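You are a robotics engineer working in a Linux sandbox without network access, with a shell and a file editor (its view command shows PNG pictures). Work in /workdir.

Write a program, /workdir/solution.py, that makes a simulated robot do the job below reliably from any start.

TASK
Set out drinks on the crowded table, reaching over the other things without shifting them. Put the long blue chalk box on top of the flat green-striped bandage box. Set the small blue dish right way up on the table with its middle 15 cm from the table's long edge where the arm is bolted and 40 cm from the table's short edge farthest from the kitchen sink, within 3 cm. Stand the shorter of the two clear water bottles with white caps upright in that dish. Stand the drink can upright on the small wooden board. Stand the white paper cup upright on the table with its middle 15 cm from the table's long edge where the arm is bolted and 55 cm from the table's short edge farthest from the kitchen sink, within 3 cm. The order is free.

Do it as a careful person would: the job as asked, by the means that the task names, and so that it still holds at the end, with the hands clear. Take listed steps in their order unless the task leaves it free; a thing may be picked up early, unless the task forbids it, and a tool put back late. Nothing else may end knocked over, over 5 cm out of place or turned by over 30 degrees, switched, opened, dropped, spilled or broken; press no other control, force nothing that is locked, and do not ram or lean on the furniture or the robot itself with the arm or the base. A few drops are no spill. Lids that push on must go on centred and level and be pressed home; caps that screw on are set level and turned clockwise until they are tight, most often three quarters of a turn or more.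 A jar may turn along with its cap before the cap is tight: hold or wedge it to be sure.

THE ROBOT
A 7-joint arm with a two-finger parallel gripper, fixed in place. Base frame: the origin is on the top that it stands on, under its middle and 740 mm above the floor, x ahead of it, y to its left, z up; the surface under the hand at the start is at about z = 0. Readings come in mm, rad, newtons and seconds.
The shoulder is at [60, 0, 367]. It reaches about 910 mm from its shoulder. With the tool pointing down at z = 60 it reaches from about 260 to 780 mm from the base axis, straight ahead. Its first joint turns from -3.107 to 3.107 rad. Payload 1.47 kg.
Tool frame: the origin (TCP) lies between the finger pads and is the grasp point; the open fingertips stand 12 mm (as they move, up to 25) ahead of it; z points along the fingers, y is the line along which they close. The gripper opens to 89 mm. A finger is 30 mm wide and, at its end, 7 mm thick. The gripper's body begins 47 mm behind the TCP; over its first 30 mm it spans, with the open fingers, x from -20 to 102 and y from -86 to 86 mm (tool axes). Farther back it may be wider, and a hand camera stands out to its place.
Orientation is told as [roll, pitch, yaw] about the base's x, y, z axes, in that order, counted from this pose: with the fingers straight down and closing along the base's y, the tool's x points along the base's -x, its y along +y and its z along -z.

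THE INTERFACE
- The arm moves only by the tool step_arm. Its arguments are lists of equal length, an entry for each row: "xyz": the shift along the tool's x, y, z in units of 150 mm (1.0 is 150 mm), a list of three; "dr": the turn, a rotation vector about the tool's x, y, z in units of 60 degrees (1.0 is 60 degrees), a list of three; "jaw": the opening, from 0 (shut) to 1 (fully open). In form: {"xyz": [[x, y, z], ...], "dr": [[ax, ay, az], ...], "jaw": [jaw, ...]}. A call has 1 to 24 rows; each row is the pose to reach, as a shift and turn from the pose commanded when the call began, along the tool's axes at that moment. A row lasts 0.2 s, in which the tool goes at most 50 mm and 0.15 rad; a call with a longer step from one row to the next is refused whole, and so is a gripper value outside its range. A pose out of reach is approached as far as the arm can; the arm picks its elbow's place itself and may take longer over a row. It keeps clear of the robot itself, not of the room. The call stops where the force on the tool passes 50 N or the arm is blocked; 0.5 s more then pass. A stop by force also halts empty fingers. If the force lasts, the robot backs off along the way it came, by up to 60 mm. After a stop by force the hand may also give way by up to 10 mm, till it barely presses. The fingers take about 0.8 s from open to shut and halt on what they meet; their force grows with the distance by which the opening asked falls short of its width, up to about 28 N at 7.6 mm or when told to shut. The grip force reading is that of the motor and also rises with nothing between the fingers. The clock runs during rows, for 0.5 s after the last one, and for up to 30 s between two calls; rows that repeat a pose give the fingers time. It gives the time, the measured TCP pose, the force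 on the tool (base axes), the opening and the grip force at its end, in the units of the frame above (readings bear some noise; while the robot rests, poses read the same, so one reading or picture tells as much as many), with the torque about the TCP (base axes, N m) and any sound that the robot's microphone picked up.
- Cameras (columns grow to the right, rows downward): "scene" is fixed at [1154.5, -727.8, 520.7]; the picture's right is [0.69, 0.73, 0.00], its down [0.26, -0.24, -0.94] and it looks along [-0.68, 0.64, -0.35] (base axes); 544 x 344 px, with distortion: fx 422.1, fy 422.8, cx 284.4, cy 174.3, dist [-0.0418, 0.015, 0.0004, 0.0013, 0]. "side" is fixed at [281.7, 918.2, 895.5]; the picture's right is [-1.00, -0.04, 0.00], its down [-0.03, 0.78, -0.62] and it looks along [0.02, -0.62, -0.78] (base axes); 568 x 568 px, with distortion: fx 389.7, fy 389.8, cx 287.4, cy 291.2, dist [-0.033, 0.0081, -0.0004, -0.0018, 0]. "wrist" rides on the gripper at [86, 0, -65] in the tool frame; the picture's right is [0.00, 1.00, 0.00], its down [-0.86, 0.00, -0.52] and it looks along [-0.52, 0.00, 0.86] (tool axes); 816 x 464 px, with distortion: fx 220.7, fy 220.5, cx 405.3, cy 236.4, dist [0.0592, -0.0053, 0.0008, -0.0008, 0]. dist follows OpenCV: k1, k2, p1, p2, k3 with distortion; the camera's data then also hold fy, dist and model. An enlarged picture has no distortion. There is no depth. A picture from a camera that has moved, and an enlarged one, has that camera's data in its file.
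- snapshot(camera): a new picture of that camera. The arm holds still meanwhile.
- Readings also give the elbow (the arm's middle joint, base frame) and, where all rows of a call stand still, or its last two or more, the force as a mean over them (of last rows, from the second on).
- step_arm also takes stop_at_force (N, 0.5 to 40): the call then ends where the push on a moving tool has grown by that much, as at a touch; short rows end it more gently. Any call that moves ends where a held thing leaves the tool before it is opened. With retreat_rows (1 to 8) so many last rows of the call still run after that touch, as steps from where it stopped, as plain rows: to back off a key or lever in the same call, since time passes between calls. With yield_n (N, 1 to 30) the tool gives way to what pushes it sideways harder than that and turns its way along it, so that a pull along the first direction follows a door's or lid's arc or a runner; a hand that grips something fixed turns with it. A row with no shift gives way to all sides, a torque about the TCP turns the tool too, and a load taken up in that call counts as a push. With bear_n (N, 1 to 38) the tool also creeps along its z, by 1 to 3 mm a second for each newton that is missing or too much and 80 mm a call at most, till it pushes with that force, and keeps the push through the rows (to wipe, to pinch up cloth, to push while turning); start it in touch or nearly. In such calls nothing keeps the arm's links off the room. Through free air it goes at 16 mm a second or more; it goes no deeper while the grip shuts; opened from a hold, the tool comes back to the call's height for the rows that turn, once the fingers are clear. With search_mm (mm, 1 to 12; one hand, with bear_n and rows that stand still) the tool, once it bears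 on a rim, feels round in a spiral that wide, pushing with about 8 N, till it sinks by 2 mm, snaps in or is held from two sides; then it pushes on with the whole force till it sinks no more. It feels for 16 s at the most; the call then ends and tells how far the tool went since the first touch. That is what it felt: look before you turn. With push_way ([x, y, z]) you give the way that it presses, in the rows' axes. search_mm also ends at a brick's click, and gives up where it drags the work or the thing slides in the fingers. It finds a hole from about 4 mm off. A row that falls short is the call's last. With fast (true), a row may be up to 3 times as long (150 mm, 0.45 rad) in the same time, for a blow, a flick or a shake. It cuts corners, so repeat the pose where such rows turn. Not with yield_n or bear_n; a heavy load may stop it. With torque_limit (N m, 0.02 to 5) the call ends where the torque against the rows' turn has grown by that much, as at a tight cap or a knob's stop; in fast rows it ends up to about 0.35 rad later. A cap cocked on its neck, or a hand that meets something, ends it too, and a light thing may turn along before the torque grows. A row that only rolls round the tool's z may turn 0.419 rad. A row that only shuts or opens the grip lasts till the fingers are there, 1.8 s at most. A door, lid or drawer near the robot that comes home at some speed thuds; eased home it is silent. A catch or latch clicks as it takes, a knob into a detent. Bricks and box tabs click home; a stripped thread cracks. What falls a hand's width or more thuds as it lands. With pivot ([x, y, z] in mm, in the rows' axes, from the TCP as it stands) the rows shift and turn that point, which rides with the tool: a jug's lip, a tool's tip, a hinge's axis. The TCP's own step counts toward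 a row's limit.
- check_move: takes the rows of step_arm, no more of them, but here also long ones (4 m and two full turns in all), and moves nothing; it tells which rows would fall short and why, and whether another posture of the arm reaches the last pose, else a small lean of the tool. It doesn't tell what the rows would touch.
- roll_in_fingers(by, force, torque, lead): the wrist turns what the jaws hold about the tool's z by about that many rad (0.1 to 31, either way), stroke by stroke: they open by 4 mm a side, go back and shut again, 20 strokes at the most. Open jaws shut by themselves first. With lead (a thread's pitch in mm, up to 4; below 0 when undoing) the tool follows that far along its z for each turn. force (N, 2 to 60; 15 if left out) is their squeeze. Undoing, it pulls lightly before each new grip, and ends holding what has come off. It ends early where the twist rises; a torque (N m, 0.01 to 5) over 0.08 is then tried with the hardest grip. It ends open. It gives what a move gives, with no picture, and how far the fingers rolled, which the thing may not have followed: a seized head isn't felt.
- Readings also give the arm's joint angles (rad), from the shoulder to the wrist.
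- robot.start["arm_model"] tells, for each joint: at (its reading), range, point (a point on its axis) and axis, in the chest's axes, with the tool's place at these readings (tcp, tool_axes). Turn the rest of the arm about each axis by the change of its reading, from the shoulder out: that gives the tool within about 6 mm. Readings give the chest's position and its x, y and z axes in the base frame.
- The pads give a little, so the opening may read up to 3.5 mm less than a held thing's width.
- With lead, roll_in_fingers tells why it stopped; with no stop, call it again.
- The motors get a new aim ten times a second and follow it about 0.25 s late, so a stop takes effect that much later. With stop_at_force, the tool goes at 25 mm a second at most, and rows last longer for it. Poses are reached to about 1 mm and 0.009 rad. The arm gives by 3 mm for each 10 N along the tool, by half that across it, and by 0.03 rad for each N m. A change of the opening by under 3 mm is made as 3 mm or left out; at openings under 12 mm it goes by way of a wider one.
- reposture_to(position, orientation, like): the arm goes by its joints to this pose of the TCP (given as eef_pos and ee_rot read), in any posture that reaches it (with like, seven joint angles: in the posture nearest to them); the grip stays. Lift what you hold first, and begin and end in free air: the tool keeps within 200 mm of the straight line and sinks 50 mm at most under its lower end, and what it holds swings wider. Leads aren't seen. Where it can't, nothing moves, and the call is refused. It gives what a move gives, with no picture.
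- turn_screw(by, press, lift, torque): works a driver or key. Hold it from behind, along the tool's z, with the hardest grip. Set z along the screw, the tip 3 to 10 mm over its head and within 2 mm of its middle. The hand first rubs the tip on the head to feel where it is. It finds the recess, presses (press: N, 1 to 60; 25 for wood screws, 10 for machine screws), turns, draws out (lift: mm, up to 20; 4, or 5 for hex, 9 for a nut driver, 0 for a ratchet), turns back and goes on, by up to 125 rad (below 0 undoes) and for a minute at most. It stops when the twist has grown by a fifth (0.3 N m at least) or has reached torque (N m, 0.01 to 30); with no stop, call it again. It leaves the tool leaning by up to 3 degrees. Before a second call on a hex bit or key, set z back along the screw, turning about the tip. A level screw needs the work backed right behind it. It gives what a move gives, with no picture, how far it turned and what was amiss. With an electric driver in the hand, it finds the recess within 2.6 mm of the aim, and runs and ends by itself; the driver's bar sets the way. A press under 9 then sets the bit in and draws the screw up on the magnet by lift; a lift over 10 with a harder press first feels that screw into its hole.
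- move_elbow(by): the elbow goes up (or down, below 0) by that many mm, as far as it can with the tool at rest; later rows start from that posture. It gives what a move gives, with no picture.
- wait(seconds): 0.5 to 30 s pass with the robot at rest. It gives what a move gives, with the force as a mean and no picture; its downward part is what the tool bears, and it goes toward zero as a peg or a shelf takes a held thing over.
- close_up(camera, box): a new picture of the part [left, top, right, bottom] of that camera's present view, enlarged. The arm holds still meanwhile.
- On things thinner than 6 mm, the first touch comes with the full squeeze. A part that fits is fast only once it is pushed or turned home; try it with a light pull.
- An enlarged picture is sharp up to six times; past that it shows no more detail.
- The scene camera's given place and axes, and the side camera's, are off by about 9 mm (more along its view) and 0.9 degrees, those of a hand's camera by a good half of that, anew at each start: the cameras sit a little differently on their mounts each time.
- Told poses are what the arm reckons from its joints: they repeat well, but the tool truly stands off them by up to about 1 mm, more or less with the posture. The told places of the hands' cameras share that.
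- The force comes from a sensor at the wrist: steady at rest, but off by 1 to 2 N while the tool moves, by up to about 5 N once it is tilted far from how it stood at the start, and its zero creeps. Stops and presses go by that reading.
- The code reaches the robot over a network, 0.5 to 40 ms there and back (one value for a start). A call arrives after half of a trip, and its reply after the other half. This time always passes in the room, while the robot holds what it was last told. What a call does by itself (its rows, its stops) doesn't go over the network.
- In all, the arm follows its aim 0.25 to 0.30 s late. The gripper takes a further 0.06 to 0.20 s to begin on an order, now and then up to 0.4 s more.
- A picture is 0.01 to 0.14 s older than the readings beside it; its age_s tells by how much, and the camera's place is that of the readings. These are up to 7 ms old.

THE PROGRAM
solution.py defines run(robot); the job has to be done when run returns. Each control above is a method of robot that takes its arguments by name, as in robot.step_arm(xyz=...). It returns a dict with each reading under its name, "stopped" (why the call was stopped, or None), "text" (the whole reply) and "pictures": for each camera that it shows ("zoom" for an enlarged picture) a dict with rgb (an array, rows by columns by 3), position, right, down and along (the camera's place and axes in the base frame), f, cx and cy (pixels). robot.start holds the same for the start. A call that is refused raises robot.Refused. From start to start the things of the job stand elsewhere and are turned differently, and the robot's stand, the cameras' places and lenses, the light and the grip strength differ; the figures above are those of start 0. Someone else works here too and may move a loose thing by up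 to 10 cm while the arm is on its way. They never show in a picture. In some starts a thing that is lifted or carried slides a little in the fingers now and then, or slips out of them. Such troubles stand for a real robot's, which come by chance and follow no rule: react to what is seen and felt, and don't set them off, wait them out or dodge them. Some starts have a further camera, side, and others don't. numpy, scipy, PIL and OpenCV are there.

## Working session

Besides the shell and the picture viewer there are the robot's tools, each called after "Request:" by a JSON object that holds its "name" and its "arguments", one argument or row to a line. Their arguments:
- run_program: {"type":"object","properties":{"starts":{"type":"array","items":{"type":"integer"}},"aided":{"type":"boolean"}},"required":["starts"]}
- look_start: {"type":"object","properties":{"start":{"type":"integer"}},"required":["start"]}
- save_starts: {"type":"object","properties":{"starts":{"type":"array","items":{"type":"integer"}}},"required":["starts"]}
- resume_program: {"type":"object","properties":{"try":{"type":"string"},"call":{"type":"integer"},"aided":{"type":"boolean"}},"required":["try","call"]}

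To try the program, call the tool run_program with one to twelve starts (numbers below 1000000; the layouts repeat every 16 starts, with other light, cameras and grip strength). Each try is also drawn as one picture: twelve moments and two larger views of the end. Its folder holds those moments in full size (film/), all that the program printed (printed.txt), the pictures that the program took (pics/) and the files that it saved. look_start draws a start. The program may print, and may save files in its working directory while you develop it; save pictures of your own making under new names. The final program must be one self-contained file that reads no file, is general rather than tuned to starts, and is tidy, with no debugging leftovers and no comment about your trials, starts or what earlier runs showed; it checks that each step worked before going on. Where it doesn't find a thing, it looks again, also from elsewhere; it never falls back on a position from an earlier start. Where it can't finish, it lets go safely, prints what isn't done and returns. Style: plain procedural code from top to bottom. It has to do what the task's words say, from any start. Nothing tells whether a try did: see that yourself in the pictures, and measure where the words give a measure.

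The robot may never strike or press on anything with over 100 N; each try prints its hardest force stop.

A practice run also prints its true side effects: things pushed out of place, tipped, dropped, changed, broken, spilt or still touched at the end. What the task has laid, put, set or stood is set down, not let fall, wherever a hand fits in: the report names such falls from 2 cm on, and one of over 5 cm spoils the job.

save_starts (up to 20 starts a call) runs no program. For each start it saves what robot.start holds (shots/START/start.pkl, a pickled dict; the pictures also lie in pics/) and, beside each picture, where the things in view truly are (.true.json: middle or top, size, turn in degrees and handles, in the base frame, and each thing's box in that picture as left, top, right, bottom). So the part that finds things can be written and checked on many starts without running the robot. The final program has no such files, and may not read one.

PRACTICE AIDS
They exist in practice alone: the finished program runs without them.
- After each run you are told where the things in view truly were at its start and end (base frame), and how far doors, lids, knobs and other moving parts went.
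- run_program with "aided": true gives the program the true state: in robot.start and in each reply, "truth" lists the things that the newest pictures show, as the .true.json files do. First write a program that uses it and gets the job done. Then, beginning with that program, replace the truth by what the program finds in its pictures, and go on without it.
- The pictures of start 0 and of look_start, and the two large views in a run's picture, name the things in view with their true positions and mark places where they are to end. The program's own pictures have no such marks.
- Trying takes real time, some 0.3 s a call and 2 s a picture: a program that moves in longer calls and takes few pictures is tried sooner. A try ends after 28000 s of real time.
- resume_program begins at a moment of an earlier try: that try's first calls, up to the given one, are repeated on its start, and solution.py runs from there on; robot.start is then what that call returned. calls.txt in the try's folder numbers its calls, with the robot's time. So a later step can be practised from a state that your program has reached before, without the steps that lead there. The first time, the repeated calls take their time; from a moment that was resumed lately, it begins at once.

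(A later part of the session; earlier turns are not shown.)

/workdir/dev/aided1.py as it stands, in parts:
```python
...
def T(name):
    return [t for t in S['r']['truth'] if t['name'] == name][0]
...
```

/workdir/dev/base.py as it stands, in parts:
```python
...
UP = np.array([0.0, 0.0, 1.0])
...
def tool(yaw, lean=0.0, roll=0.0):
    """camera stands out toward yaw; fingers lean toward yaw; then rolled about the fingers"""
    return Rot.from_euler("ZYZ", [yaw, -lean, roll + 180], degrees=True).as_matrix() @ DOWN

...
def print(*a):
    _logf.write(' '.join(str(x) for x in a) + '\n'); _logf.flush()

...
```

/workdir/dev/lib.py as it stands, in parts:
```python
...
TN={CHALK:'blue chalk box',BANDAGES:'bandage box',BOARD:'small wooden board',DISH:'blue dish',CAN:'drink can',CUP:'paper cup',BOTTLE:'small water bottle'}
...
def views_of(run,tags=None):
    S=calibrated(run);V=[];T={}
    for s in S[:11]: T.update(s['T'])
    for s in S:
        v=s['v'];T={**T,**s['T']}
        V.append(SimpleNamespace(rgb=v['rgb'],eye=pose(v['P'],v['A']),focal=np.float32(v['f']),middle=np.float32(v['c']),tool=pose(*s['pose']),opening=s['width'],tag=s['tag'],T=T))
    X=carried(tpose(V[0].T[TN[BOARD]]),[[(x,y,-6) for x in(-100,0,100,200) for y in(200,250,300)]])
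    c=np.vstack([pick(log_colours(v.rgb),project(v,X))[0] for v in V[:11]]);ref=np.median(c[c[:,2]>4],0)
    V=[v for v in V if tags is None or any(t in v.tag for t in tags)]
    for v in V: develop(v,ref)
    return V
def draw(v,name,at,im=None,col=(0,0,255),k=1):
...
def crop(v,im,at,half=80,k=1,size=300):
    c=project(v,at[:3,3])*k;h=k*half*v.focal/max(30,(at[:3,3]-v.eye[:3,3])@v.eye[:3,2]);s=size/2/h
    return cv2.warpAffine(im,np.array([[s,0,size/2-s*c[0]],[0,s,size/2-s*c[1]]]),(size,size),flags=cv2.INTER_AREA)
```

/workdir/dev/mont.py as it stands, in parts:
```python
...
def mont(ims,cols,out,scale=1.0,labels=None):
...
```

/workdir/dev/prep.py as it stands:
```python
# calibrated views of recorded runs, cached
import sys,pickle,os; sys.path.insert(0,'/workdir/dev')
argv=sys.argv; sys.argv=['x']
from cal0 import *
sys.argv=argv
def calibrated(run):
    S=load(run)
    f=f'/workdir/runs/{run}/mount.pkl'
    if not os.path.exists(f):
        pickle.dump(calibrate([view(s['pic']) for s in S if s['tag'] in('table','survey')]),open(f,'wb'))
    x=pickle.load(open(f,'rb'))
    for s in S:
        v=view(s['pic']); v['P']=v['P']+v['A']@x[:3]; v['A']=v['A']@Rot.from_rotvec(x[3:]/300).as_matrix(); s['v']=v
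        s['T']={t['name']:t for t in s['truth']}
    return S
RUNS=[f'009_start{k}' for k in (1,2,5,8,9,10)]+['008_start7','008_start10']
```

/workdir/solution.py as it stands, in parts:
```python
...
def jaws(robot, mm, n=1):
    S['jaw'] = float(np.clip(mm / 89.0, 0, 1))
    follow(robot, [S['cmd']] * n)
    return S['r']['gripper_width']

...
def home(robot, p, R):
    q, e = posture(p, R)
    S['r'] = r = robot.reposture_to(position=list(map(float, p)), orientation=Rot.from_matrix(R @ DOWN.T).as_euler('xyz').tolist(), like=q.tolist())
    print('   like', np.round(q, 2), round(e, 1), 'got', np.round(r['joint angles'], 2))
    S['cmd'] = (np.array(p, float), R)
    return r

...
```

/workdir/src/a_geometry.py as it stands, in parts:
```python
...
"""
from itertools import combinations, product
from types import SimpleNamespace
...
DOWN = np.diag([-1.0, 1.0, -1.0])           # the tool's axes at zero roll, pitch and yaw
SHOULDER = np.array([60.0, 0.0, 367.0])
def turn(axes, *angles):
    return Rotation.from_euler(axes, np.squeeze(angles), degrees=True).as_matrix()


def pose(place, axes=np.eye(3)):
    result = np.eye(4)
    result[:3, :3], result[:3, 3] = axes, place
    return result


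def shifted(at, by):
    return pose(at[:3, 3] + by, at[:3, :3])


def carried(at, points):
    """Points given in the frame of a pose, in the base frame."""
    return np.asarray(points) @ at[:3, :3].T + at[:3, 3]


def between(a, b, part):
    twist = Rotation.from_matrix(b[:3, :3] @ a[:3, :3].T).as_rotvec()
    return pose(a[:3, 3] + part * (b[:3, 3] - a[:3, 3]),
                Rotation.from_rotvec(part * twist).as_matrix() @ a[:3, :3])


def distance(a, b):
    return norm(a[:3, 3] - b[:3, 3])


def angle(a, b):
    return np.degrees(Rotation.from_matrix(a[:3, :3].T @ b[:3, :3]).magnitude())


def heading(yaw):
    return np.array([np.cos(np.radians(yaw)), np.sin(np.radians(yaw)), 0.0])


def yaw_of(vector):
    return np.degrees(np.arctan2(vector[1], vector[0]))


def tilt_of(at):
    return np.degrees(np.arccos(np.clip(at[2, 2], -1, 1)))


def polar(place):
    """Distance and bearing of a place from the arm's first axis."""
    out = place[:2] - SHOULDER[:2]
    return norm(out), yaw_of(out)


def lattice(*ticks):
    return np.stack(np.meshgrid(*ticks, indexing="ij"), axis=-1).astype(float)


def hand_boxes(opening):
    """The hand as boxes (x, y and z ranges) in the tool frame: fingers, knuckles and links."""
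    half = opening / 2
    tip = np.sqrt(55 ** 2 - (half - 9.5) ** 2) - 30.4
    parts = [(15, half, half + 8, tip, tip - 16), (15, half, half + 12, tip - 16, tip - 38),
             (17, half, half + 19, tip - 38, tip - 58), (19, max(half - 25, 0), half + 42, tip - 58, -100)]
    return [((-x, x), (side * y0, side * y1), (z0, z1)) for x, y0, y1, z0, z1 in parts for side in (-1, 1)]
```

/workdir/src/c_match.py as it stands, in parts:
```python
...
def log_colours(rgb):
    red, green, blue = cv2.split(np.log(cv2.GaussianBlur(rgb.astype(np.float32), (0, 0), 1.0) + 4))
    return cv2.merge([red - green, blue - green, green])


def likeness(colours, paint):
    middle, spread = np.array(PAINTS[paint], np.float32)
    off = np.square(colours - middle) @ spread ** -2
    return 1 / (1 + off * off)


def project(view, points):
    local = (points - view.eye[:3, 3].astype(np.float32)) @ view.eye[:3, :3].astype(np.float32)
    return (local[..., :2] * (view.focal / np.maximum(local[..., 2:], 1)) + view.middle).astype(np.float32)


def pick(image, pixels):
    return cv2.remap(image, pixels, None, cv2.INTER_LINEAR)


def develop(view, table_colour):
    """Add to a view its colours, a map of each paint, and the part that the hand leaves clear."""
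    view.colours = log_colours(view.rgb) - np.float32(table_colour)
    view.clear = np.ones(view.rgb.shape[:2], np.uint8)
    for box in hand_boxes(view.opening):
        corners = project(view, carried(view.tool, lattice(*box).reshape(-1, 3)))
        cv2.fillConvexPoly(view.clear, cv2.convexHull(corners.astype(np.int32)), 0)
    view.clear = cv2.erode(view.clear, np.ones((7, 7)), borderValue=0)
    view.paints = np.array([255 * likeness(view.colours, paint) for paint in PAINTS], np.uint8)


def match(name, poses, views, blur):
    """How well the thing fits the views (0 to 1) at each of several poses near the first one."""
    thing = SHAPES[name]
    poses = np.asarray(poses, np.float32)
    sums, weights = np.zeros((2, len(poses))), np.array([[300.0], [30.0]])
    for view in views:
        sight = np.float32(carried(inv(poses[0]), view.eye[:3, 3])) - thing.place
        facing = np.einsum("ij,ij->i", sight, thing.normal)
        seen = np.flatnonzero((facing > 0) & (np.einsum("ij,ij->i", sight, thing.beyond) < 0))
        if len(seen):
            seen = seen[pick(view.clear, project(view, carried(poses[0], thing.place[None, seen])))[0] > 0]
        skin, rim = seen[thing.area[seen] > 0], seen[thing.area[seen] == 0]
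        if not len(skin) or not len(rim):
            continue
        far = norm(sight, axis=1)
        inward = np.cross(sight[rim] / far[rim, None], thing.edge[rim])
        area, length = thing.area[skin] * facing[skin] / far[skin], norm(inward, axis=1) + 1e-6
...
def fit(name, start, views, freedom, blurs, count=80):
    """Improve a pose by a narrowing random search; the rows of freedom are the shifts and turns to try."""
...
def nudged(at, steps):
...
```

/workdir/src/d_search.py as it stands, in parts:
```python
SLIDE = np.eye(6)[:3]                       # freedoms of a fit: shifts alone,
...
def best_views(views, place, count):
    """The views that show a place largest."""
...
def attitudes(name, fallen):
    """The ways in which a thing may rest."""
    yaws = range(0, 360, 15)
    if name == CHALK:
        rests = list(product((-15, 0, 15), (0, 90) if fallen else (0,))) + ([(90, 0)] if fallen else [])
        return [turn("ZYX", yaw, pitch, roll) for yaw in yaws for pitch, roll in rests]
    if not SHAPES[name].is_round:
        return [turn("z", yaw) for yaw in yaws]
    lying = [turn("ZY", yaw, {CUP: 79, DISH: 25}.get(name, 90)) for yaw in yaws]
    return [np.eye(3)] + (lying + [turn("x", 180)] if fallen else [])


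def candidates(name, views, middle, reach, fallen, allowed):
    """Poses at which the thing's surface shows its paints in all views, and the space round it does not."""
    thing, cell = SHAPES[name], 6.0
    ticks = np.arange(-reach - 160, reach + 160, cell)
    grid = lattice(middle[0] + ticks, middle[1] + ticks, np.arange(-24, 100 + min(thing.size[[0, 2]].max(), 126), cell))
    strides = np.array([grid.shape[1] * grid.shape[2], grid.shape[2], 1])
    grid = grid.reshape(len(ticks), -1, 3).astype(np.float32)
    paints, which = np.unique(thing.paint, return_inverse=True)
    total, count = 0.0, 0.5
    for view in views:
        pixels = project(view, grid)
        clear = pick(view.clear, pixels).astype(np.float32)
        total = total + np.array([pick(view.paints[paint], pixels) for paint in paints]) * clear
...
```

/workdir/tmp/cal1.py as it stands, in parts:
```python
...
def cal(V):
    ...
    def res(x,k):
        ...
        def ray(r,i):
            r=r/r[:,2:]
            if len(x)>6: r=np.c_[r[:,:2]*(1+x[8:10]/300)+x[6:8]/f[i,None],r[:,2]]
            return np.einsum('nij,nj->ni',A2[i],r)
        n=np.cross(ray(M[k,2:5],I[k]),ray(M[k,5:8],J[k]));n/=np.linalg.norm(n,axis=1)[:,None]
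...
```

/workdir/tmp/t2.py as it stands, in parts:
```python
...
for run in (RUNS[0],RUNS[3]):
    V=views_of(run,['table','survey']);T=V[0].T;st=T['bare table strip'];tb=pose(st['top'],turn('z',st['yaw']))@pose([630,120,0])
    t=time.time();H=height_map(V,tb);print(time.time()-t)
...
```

View /workdir/tmp/a.png

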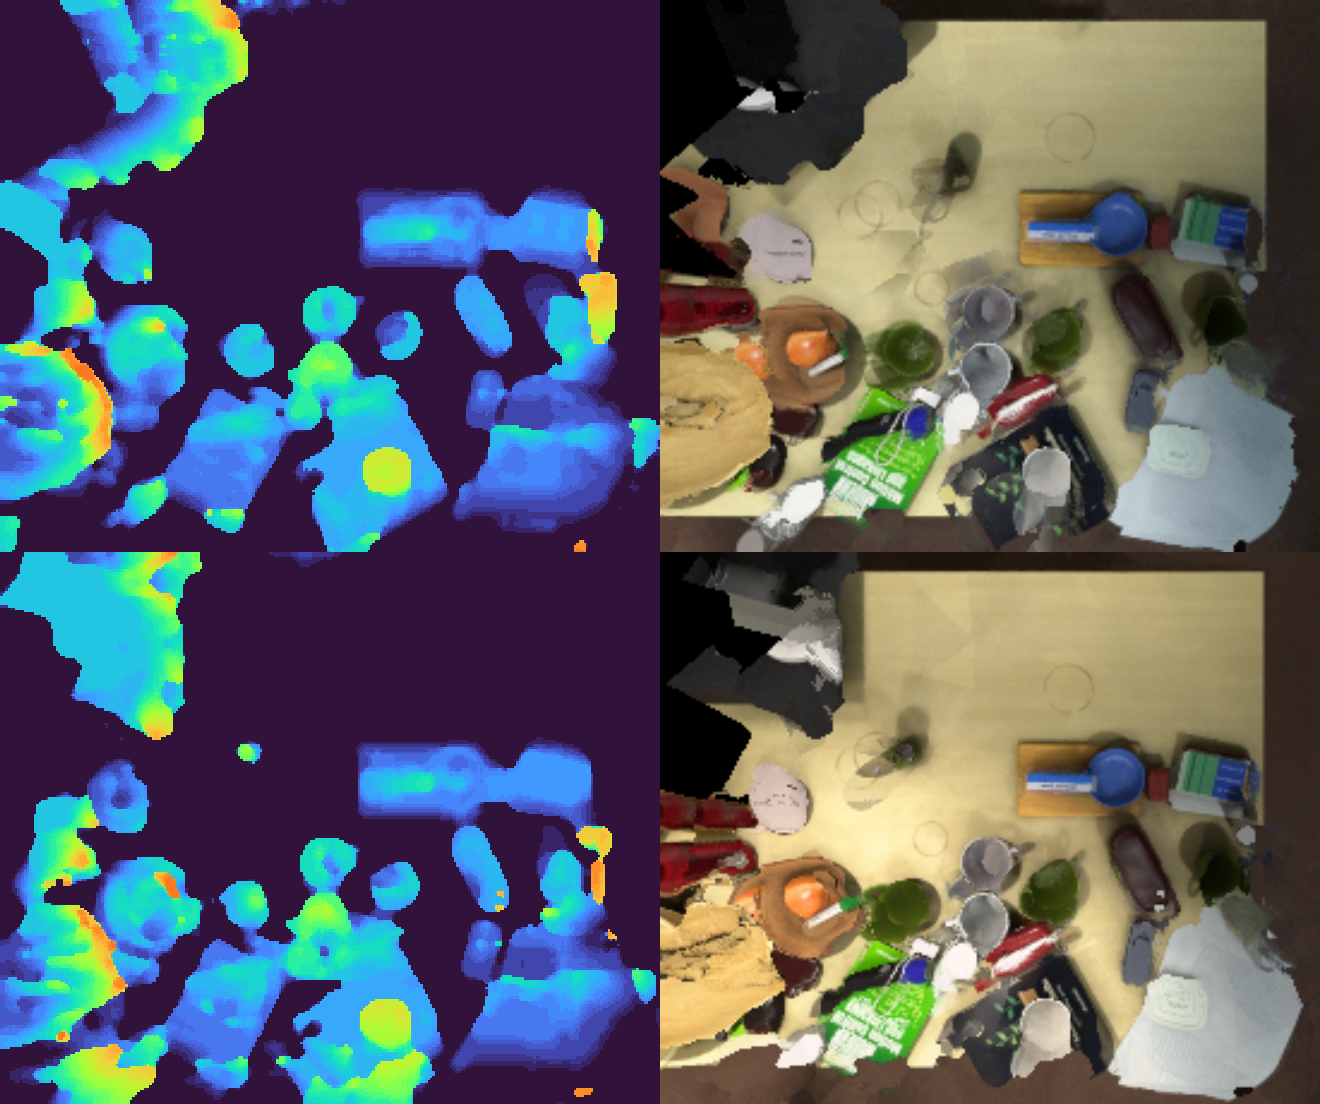

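View /workdir/tmp/b.png

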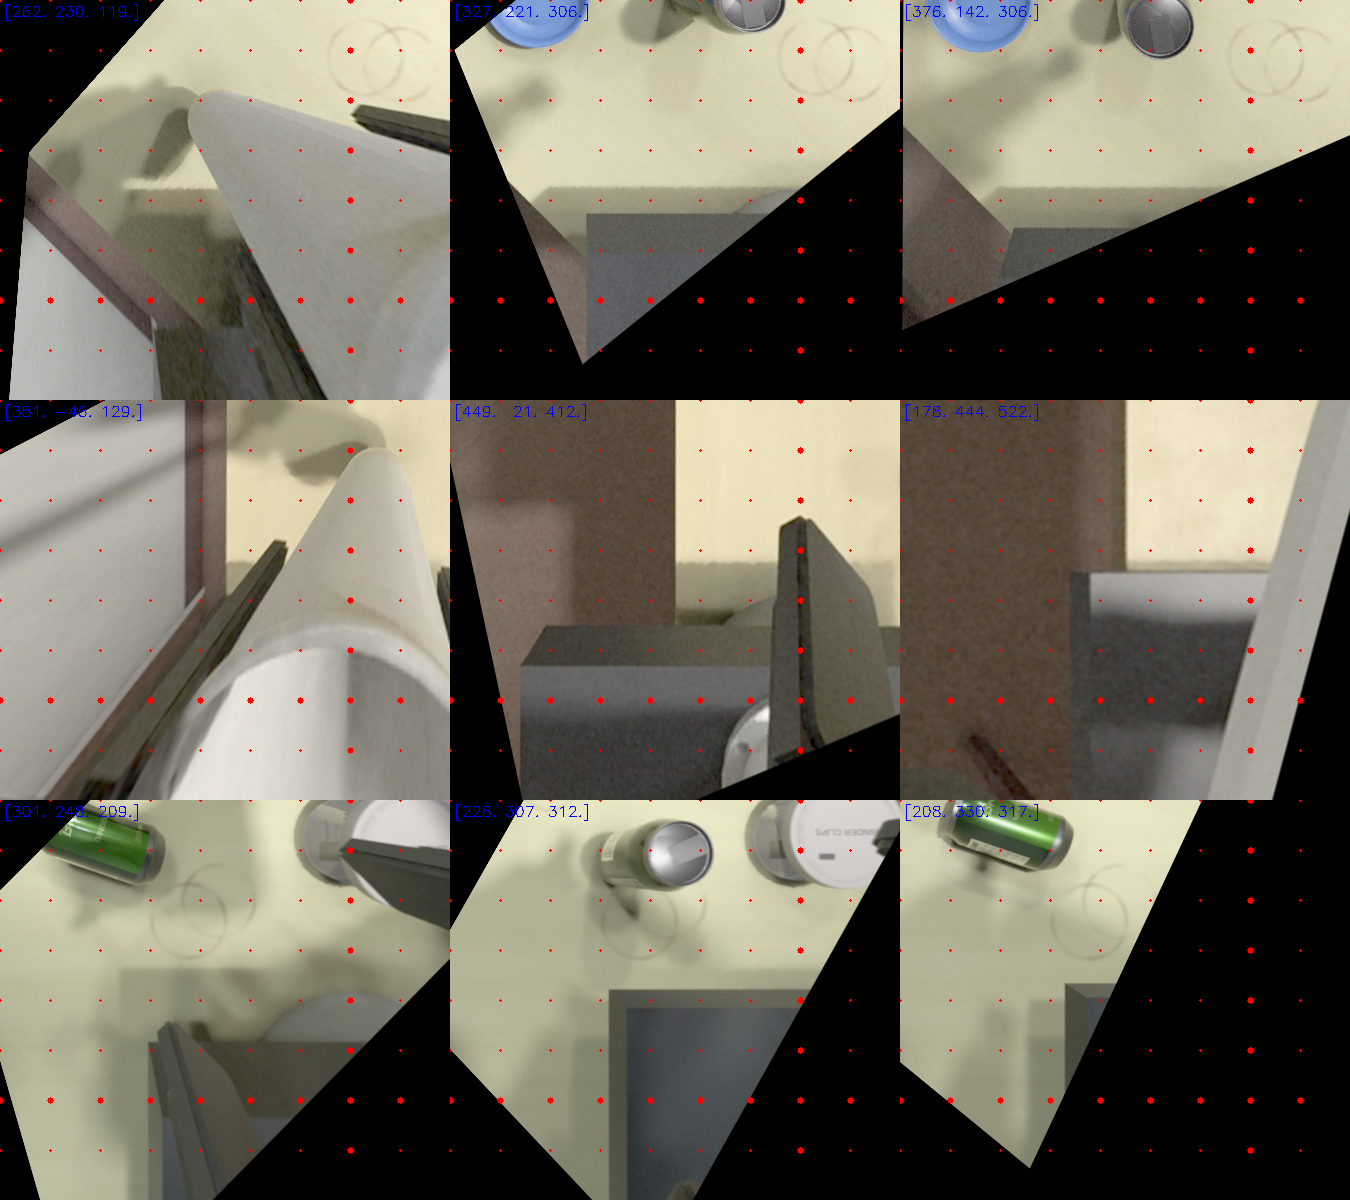

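```bash
cd /workdir && cat > tmp/t3.py <<'E'
exec(open('/workdir/dev/lib.py').read())
out=[]
for run in RUNS:
    for v in views_of(run,['low']):
        n=[k for k in TN if v.tag.startswith(TN[k])][0];t=v.T[TN[n]]
        c=carried(inv(v.tool),t['centre'])
        at=pose(t['centre'],turn('z',t['yaw']))
        R=v.tool[:3,:3];Z=np.zeros(3)
        fr=np.array([np.r_[4*R[:,0],Z],np.r_[4*R[:,2],Z],np.r_[Z,5*R[:,1]],np.r_[1*R[:,1],Z],np.r_[Z,1.5*R[:,0]]])
        rs=[]
        for d in ((0,0,0),(5,0,5),(-5,0,-5)):
            s,f=fit(n,shifted(at,R@d),[v],fr,[4,3,3,2,2,1.5,1,1,1,1,.7,.7,.7,.7],120);rs.append((s,f))
        s,f=max(rs,key=lambda e:e[0])
        print(f'{n[:9]:9s}',run[4:],'in tool',c.round(1),'tilt',t['tilt'],'| fit',round(s,2),((f-at)[:3,3]@R).round(1),round(tilt_of(f),1),[round(distance(g,f),1).item() for _,g in rs])
E
python tmp/t3.py | sort
```

```text
blue dish start1 in tool [-1.  38.6 36.5] tilt 4 | fit 0.57 [-0.7  2.6 -0.7] 3.8 [0.0, 0.3, 0.0]
blue dish start10 in tool [-0.3 39.8 35.3] tilt 2 | fit 0.6 [0.8 0.4 1. ] 2.7 [0.0, 0.1, 0.3]
blue dish start10 in tool [-0.4 40.2 35.1] tilt 1 | fit 0.6 [ 1.1 -0.2 -0.5] 2.3 [0.0, 2.6, 3.0]
blue dish start2 in tool [-0.6 39.4 35.6] tilt 3 | fit 0.6 [ 2.8  0.  -0.2] 2.5 [0.5, 0.0, 0.2]
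blue dish start5 in tool [-0.3 39.2 36.2] tilt 4 | fit 0.61 [ 0.2 -1.9  0.1] 2.8 [0.0, 0.7, 0.2]
blue dish start7 in tool [-0.6 39.6 36.4] tilt 3 | fit 0.6 [-0.7  0.8  1.1] 2.3 [0.1, 0.0, 0.0]
blue dish start8 in tool [ 0.7 40.3 35.5] tilt 3 | fit 0.59 [-0.9 -1.6  1.8] 2.2 [0.1, 0.3, 0.0]
blue dish start9 in tool [-0.3 39.9 34.5] tilt 2 | fit 0.59 [0.7 1.  3.7] 1.8 [0.2, 0.3, 0.0]
chalk box start1 in tool [-14.3  -0.5  36.6] tilt 2 | fit 0.54 [ 2.5  2.2 -0.5] 0.7 [3.4, 3.4, 0.0]
chalk box start10 in tool [-0.4  0.2 13.9] tilt 0 | fit 0.54 [ 1.  -1.2 -3.3] 1.5 [11.6, 12.1, 0.0]
chalk box start10 in tool [-1.5  0.7 15.1] tilt 1 | fit 0.54 [ 1.3  0.3 -5.5] 4.1 [4.6, 11.0, 0.0]
chalk box start2 in tool [ 0.3  1.2 15.7] tilt 0 | fit 0.6 [ 0.7 -2.1 -6.7] 13.3 [1.2, 0.3, 0.0]
chalk box start5 in tool [ 0.8  0.4 13.2] tilt 0 | fit 0.57 [-1.9  0.4  2.7] 2.4 [1.9, 0.0, 0.7]
chalk box start7 in tool [ 0.2  0.1 12.5] tilt 0 | fit 0.59 [-0.2  1.  -1.1] 2.7 [0.0, 3.3, 3.2]
chalk box start8 in tool [ 0.2 -0.3 14.1] tilt 1 | fit 0.57 [-1.6  1.3  4.2] 4.4 [2.5, 0.0, 5.0]
chalk box start9 in tool [-4.2  0.5 20.1] tilt 2 | fit 0.51 [ 0.4 -1.7 -5.7] 5.4 [0.2, 0.0, 0.4]
drink can start1 in tool [ 0.9  0.2 39.2] tilt 1 | fit 0.33 [ 2.6 -0.2 -0.3] 1.9 [0.3, 0.3, 0.0]
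drink can start10 in tool [ 6.8  0.2 32.5] tilt 0 | fit 0.34 [-37.7   3.  -90.4] 33.5 [97.9, 98.0, 0.0]
drink can start10 in tool [ 8.5 -0.6 37.5] tilt 0 | fit 0.3 [-3.7 -0.1  1. ] 3.6 [0.0, 1.2, 0.5]
drink can start2 in tool [-0.9  0.9 32.4] tilt 0 | fit 0.34 [ 2.7 -2.6  0. ] 2.8 [0.3, 0.0, 0.4]
drink can start5 in tool [-0.6 -0.1 32.4] tilt 0 | fit 0.32 [-5.   1.   1.3] 2.1 [0.0, 1.9, 1.6]
drink can start7 in tool [ 7.7  0.9 37.1] tilt 0 | fit 0.36 [ 0.1  0.1 -0.5] 4.3 [0.0, 0.8, 2.7]
paper cup start1 in tool [ 7.  -0.8 23.9] tilt 0 | fit 0.46 [-7.8  1.9  3.9] 0.5 [0.0, 0.1, 0.1]
paper cup start10 in tool [ 7.3 -0.  24.3] tilt 1 | fit 0.46 [-7.2 -0.2  5.6] 1.6 [0.0, 2.6, 3.2]
paper cup start2 in tool [ 6.6  0.4 24. ] tilt 0 | fit 0.41 [-6.8 -1.4  4.5] 0.4 [0.2, 0.1, 0.0]
paper cup start7 in tool [ 7.5 -2.9 25.3] tilt 6 | fit 0.41 [-15.1  -3.3   5.5] 3.9 [9.2, 0.0, 5.9]
paper cup start8 in tool [ 7.6 -0.2 23.8] tilt 0 | fit 0.4 [-9.2  1.   2.9] 4.1 [0.1, 0.0, 0.1]
paper cup start9 in tool [ 5.6 -2.3 23.2] tilt 9 | fit 0.39 [-6.9 -1.4  6.1] 11.5 [0.3, 6.6, 0.0]
small wat start1 in tool [-23.9   0.7  59.7] tilt 0 | fit 0.29 [-5.1  0.7  8.1] 5.2 [0.0, 12.8, 0.2]
small wat start2 in tool [-33.    0.5  54.7] tilt 0 | fit 0.38 [ 2.5 -2.   2.4] 1.3 [0.0, 0.2, 0.9]
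small wat start5 in tool [-33.4   0.4  55.1] tilt 0 | fit 0.39 [-0.2 -0.2 -0. ] 1.2 [0.5, 0.0, 0.5]
small wat start7 in tool [-35.4   0.5  58.6] tilt 1 | fit 0.36 [2.5 0.4 2.5] 2.6 [0.0, 6.6, 6.4]
small wat start8 in tool [-26.7  -0.3  64. ] tilt 1 | fit 0.27 [ 3.2 -0.7  7.4] 4.4 [6.5, 7.6, 0.0]
small wat start9 in tool [-33.6   0.   55.6] tilt 0 | fit 0.37 [ 2.9 -1.2  3.4] 1.8 [0.6, 0.0, 0.4]
```

```bash
cd /workdir && python - <<'E'
exec(open('/workdir/dev/lib.py').read())
out=[];c=[]
for run in RUNS[:3]:
    V=views_of(run);T=V[0].T;st=T['bare table strip'];tb=pose(st['top'],turn('z',st['yaw']))@pose([630,120,0])
    C=carried(tb,[-37,-553,100.])
    for v in V:
        d=C-v.eye[:3,3]
        if pick(v.clear,project(v,np.array([[C+90*UP,C-90*UP]]))).min()==0 or d@v.eye[:3,2]<50: continue
        e=np.cross(d,UP);e/=norm(e)
        X=C+np.arange(-55,55,.5)[None,:,None]*e-np.arange(-120,120,.5)[:,None,None]*UP
        im=(255*(pick(v.rgb,project(v,X))[:,:,::-1]/255)**.6).astype(np.uint8).copy()
        for a in range(10,220,20):
            for b in range(0,480,20): cv2.circle(im,(a,b),2 if a==110 and b%100==40 else 0,(0,0,255),-1)
        cv2.putText(im,f'{norm(d[:2]):.0f} {v.eye[2,3]:.0f}',(2,14),0,.5,(0,255,255))
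        c.append(((norm(d[:2])/norm(d))**2*v.focal/(d@v.eye[:3,2]),im))
c.sort(key=lambda a:-a[0]);mont([a[1] for a in c[:12:2]],6,'/workdir/tmp/a.png')
out=[]
for run in ('009_start9','009_start8'):
    for v in views_of(run,['drink can/look']):
        t=v.T['drink can'];print(t['centre'],t['yaw'],t['tilt'])
        out.append(crop(v,(255*(v.rgb[:,:,::-1]/255)**.7).astype(np.uint8),pose(t['centre']),75,size=440))
mont(out[:6],3,'/workdir/tmp/b.png')
cv2.imwrite('/workdir/tmp/a.png',np.vstack([cv2.imread('/workdir/tmp/a.png'),cv2.imread('/workdir/tmp/b.png')]))
E
```

```text
[242.0, 181.0, 53.0] 23.0 0
[242.0, 181.0, 53.0] 23.0 0
[242.0, 181.0, 53.0] 23.0 0
[267.0, 250.0, 27.0] -19.0 90
[267.0, 250.0, 27.0] -19.0 90
[267.0, 250.0, 27.0] -19.0 90
[216.0, -175.0, 53.0] 90.0 0
[216.0, -175.0, 53.0] 90.0 0
[216.0, -175.0, 53.0] 90.0 0
[146.0, -207.0, 27.0] 114.0 90
[146.0, -207.0, 27.0] 114.0 90
[146.0, -207.0, 27.0] 114.0 90
```

View /workdir/tmp/a.png

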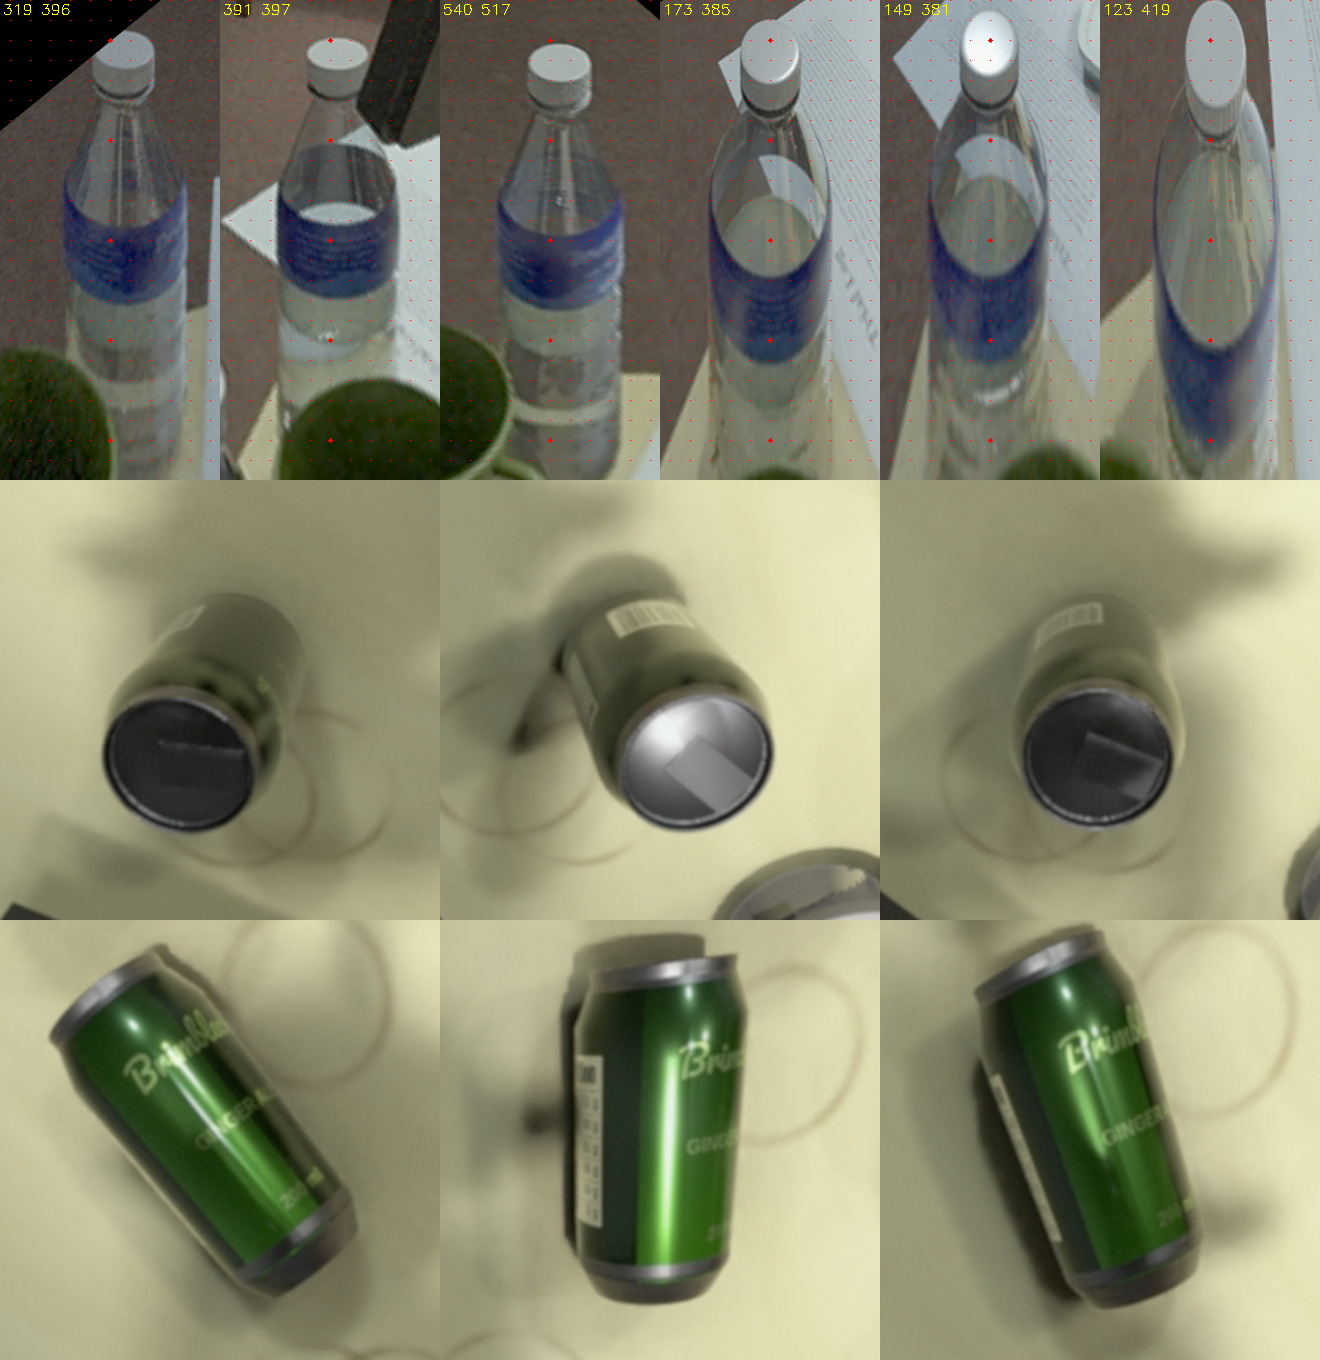

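```bash
cd /workdir && cat > src/b_shapes.py <<'E'
# ---------------------------------------------------------------- the things and their looks

# The shades of each paint, as middle and spread of (log red/green, log blue/green, log green).
# They count from the colour of the table top, which takes out the light and the camera's cast.
PAINTS = {
    "table": [((0.0, 0.0, 0.0), (0.06, 0.1, 1.6))],
    "floor": [((0.16, 0.16, -1.5), (0.07, 0.1, 1.0))],
    "wood": [((0.22, -0.38, -0.3), (0.11, 0.28, 1.4))],
    "blue": [((-0.6, 0.95, -0.9), (0.45, 0.4, 1.4))],
    "navy": [((-0.25, 0.9, -1.6), (0.28, 0.4, 1.2)), ((-0.4, 1.3, -1.4), (0.35, 0.45, 1.2))],
    "teal": [((-0.6, 0.02, -0.6), (0.33, 0.24, 1.4))],
    "white": [((-0.09, 0.31, -0.2), (0.09, 0.14, 1.0))],
    "paper": [((-0.02, 0.23, -0.2), (0.07, 0.11, 1.1))],
    "steel": [((0.0, 0.3, -1.0), (0.09, 0.15, 2.2))],
    "green": [((-0.1, -0.15, -1.3), (0.25, 0.4, 1.2)), ((-0.7, -0.6, -1.2), (0.55, 0.7, 1.4))],
}


def sample(place, normal, paint, area=0.0, edge=(0, 0, 0), beyond=None):
    """A patch of surface, or a piece of its border that runs anticlockwise round it.

    With the normal of the surface beyond it, the border shows only where it is the outline.
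    """
    beyond = -normal if beyond is None else beyond
    return np.r_[place, normal, beyond, edge, area, list(PAINTS).index(paint)]


def shape(size, samples, hull, least_score, is_round):
    rows = np.array(samples, np.float32)
    return SimpleNamespace(size=np.array(size, float), hull=np.reshape(hull, (-1, 3)), least_score=least_score,
                           is_round=is_round, place=rows[:, :3], normal=rows[:, 3:6], beyond=rows[:, 6:9],
                           edge=rows[:, 9:12], area=rows[:, 12], paint=rows[:, 13].astype(int))


def box_shape(size, panels, least_score):
    """A box with painted panels (corner, along, across, paint) that face the way of along x across."""
    samples = []
    for *sides, paint in panels:
        corner, along, across = np.array(sides, float)
        area = norm(along) * norm(across)
        normal = np.cross(along, across) / area
        samples += [sample(corner + a * along + b * across, normal, paint, area / 15)
                    for a, b in product((0.1, 0.3, 0.5, 0.7, 0.9), (0.2, 0.5, 0.8))]
        for side in (along, across, -along, -across):
            count = int(norm(side) / 14) + 2
            samples += [sample(corner + side * (k + 0.5) / count, normal, paint, edge=side / count)
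                        for k in range(count)]
            corner = corner + side
    hull = lattice(*(np.linspace(-side / 2, side / 2, side // 16 + 2) for side in size))
    return shape(size, samples, hull, least_score, False)


def round_shape(size, profile, least_score):
    """A round thing; its profile lists (radius, height, paint up to the next point), from the bottom."""
    rows, step = [], 2 * np.pi / 24
    points = np.array([(radius, 0, height) for radius, height, _ in profile], float)
    runs = np.diff(points, axis=0)
    normals = np.cross([0, 1, 0], runs) / norm(runs, axis=1)[:, None]
    for k, (run, normal) in enumerate(zip(runs, normals)):
        paint, count = profile[k][2], int(norm(run) / 14) + 1
        if paint is None:
            continue
        left, right = turn("z", -7.5) @ normal, turn("z", 7.5) @ normal
        for place in points[k] + np.outer(np.arange(count) + 0.5, run / count):
            rows += [sample(place, normal, paint, place[0] * step * norm(run) / count),
                     sample(place, left, paint, edge=run / count, beyond=right),
                     sample(place, right, paint, edge=-run / count, beyond=left)]
        for place, other, way in ((points[k], k - 1, 1), (points[k + 1], k + 1, -1)):
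            if place[0] > 0:
                beyond = normals[other] if profile[other][2] == paint else None
                rows.append(sample(place, normal, paint, edge=(0, way * place[0] * step, 0), beyond=beyond))
    spins = [turn("z", 15 * k).T for k in range(24)]
    samples = [np.r_[(row[:12].reshape(4, 3) @ spin).ravel(), row[12:]] for spin in spins for row in rows]
    return shape(size, samples, np.vstack([points, points[:-1] + runs / 2]) @ spins[::2], least_score, True)


CHALK, DISH, CAN, CUP, BOTTLE = ORDER = "chalk box", "blue dish", "drink can", "paper cup", "short water bottle"
BANDAGES, BOARD, TALL_BOTTLE = "bandage box", "wooden board", "tall water bottle"
STANDS_ON = {CHALK: BANDAGES, CAN: BOARD, BOTTLE: DISH}
FROM_EDGES = {DISH: (400, 150), CUP: (550, 150)}    # from the far short edge and the arm's long edge

SHAPES = {
    CHALK: box_shape((112, 26, 36), [((-56, -1, 18), (112, 0, 0), (0, 14, 0), "blue"),
                                     ((-56, -13, 18), (112, 0, 0), (0, 12, 0), "white"),
                                     ((-56, 1, -18), (112, 0, 0), (0, -14, 0), "blue"),
                                     ((-56, 13, -18), (112, 0, 0), (0, -12, 0), "white"),
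                                     ((-56, -13, -18), (112, 0, 0), (0, 0, 36), "blue"),
                                     ((56, 13, -18), (-112, 0, 0), (0, 0, 36), "blue"),
                                     ((56, -13, -18), (0, 26, 0), (0, 0, 36), "white"),
                                     ((-56, 13, -18), (0, -26, 0), (0, 0, 36), "white")], 0.38),
    CAN: round_shape((53, 53, 106), [(0, -53, "steel"), (20, -53, "steel"), (25.5, -43, "steel"),
                                     (25.5, -39, "green"), (25.5, 36, "green"), (21.3, 48, "steel"),
                                     (21, 53, "steel"), (0, 53, None)], 0.35),
    CUP: round_shape((81, 81, 70), [(0, -35, "paper"), (27.5, -35, "paper"), (40, 31, "paper"),
                                    (42.5, 35, "paper"), (41, 37, "paper"), (0, 37, None)], 0.36),
    BOTTLE: round_shape((50, 50, 126), [(0, -63, None), (24, -63, None), (24, -19, "navy"), (24, 24, None),
                                        (15, 56, "white"), (15, 68, "white"), (0, 68, None)], 0.38),
    TALL_BOTTLE: round_shape((60, 60, 188), [(0, -94, None), (30, -94, None), (30, -9, "navy"), (30, 29, None),
                                             (15, 86, "white"), (15, 98, "white"), (0, 98, None)], 0.38),
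    DISH: round_shape((98, 98, 26), [(0, -13, "blue"), (34, -13, "blue"), (45, 2, "blue"), (48.7, 12, "blue"),
                                     (0, 12, None)], 0.48),
    BANDAGES: box_shape((108, 66, 21), [((-43, -33, 10.5), (51, 0, 0), (0, 66, 0), "teal"),
                                        ((8, -33, 10.5), (46, 0, 0), (0, 66, 0), "blue")], 0.42),
    BOARD: box_shape((205, 122, 11), [((-102.5, -61, 3), (205, 0, 0), (0, 122, 0), "wood")], 0.3),
}


E
python - <<'E'
s=open('/workdir/src/a_geometry.py').read()
s=s.replace("carried(","to_base(")
i=s.index('def hand_boxes')
s=s[:i]+'''def reach_of_tips(opening):
    """How far the fingertips stand ahead of the TCP; they swing forward as they shut."""
    return np.sqrt(55 ** 2 - (opening / 2 - 9.5) ** 2) - 30.4


def finger_boxes(opening):
    """The fingers with their knuckles and links, as boxes (x, y and z ranges) in the tool frame."""
    half, tip = opening / 2, reach_of_tips(opening)
    parts = [(15, half, half + 7, tip, tip - 16), (15, half, half + 11, tip - 16, tip - 38),
             (17, half, half + 19, tip - 38, tip - 58), (19, max(half - 25, 0), half + 42, tip - 58, -100)]
    return [((-x, x), (side * y0, side * y1), (z0, z1)) for x, y0, y1, z0, z1 in parts for side in (-1, 1)]


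@cache
def hand_points(opening):
    """Points that fill the fingers, the camera, the gripper's body and the wrist, in the tool frame."""
    boxes = finger_boxes(opening) + [((20, 104), (-26, 26), (-47, -90)), ((-46, 46), (-50, 50), (-100, -290))]
    return np.vstack([lattice(*(np.linspace(a, b, int(abs(b - a) / 22) + 2) for a, b in box)).reshape(-1, 3)
                      for box in boxes])


'''
s=s.replace("from itertools","from functools import cache\nfrom itertools")
s=s.replace('''    return np.asarray(points) @ at[:3, :3].T + at[:3, 3]
''','''    return np.asarray(points) @ at[:3, :3].T + at[:3, 3]


def to_frame(at, points):
    return (np.asarray(points) - at[:3, 3]) @ at[:3, :3]
''').replace('''    return np.degrees(np.arctan2(vector[1], vector[0]))''','''    return np.degrees(np.arctan2(vector[..., 1], vector[..., 0]))''').replace('''    out = place[:2] - SHOULDER[:2]
    return norm(out), yaw_of(out)''','''    out = place[..., :2] - SHOULDER[:2]
    return norm(out, axis=-1), yaw_of(out)''')
open('/workdir/src/a_geometry.py','w').write(s)

s=open('/workdir/src/c_match.py').read()
s=s.replace("carried(inv(poses[0]), ","to_frame(poses[0], ").replace("carried(","to_base(")
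a=s.index('def likeness');b=s.index('def project')
s=s[:a]+'''def likeness(colours, paint):
    off = np.min([np.square(colours - middle) @ spread ** -2 for middle, spread in np.float32(PAINTS[paint])], axis=0)
    return 1 / (1 + off * off)


'''+s[b:]
a=s.index('def project');b=s.index('def match')
s=s[:a]+'''def project(view, points):
    local = to_frame(view.eye.astype(np.float32), points)
    return (local[..., :2] * (view.focal / np.maximum(local[..., 2:], 1)) + view.middle).astype(np.float32)


def onto_level(view, pixels, height):
    """The points at a given height that these pixels show."""
    rays = np.c_[(pixels - view.middle) / view.focal, np.ones(len(pixels))] @ view.eye[:3, :3].T
    return view.eye[:3, 3] + rays * (height - view.eye[2, 3]) / np.minimum(rays[:, 2:], -0.01)


def pick(image, pixels):
    return cv2.remap(image, pixels, None, cv2.INTER_LINEAR)


def hiding(view, bodies):
    """The view with the parts marked as not clear that these bodies (sets of points) cover."""
    clear = view.clear.copy()
    for points in bodies:
        ahead = points[to_frame(view.eye, points)[:, 2] > 5]
        if len(ahead):
            outline = cv2.convexHull(project(view, ahead).astype(np.int32))
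            cv2.polylines(cv2.fillConvexPoly(clear, outline, 0), [outline], True, 0, 7)
    return SimpleNamespace(**{**vars(view), "clear": clear})


def developed(view, mount, table_colour):
    """The view with the camera's mount put right, its colours, a map of each paint, and the fingers left out."""
    view = SimpleNamespace(**vars(view))
    view.eye = view.told_eye @ mount
    view.colours = log_colours(view.rgb) - np.float32(table_colour)
    view.paints = np.array([255 * likeness(view.colours, paint) for paint in PAINTS], np.uint8)
    return hiding(view, [to_base(view.tool, lattice(*box).reshape(-1, 3)) for box in finger_boxes(view.opening)])


'''+s[b:]
open('/workdir/src/c_match.py','w').write(s)
s=open('/workdir/src/d_search.py').read()
s=s.replace('''        rests = list(product((-15, 0, 15), (0, 90) if fallen else (0,))) + ([(90, 0)] if fallen else [])
        return [turn("ZYX", yaw, pitch, roll) for yaw in yaws for pitch, roll in rests]''','''        rests = product(yaws, (-30, -15, 0, 15, 30), (0, 90)) if fallen else product(yaws, (-15, 0, 15), [0])
        return [turn("ZYX", *angles) for angles in rests]''')
s=s.replace("100 + min(thing.size[[0, 2]].max(), 126)","90 + norm(thing.size)")
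open('/workdir/src/d_search.py','w').write(s)
E
cat > src/e_table.py <<'E'
# ---------------------------------------------------------------- the camera's mount, the table and its clutter

def landmarks(view):
    """Rays (in the camera's axes) and descriptors of marks, found in the view as it would look from above."""
    ticks = np.arange(-450, 450, 1.3)
    middle = onto_level(view, view.middle[None], 40)[0]
    pixels = project(view, middle + lattice(ticks, ticks, [0])[:, :, 0])
    grey = np.uint8(16 * np.sqrt(pick(cv2.cvtColor(view.rgb, cv2.COLOR_RGB2GRAY), pixels).astype(float)))
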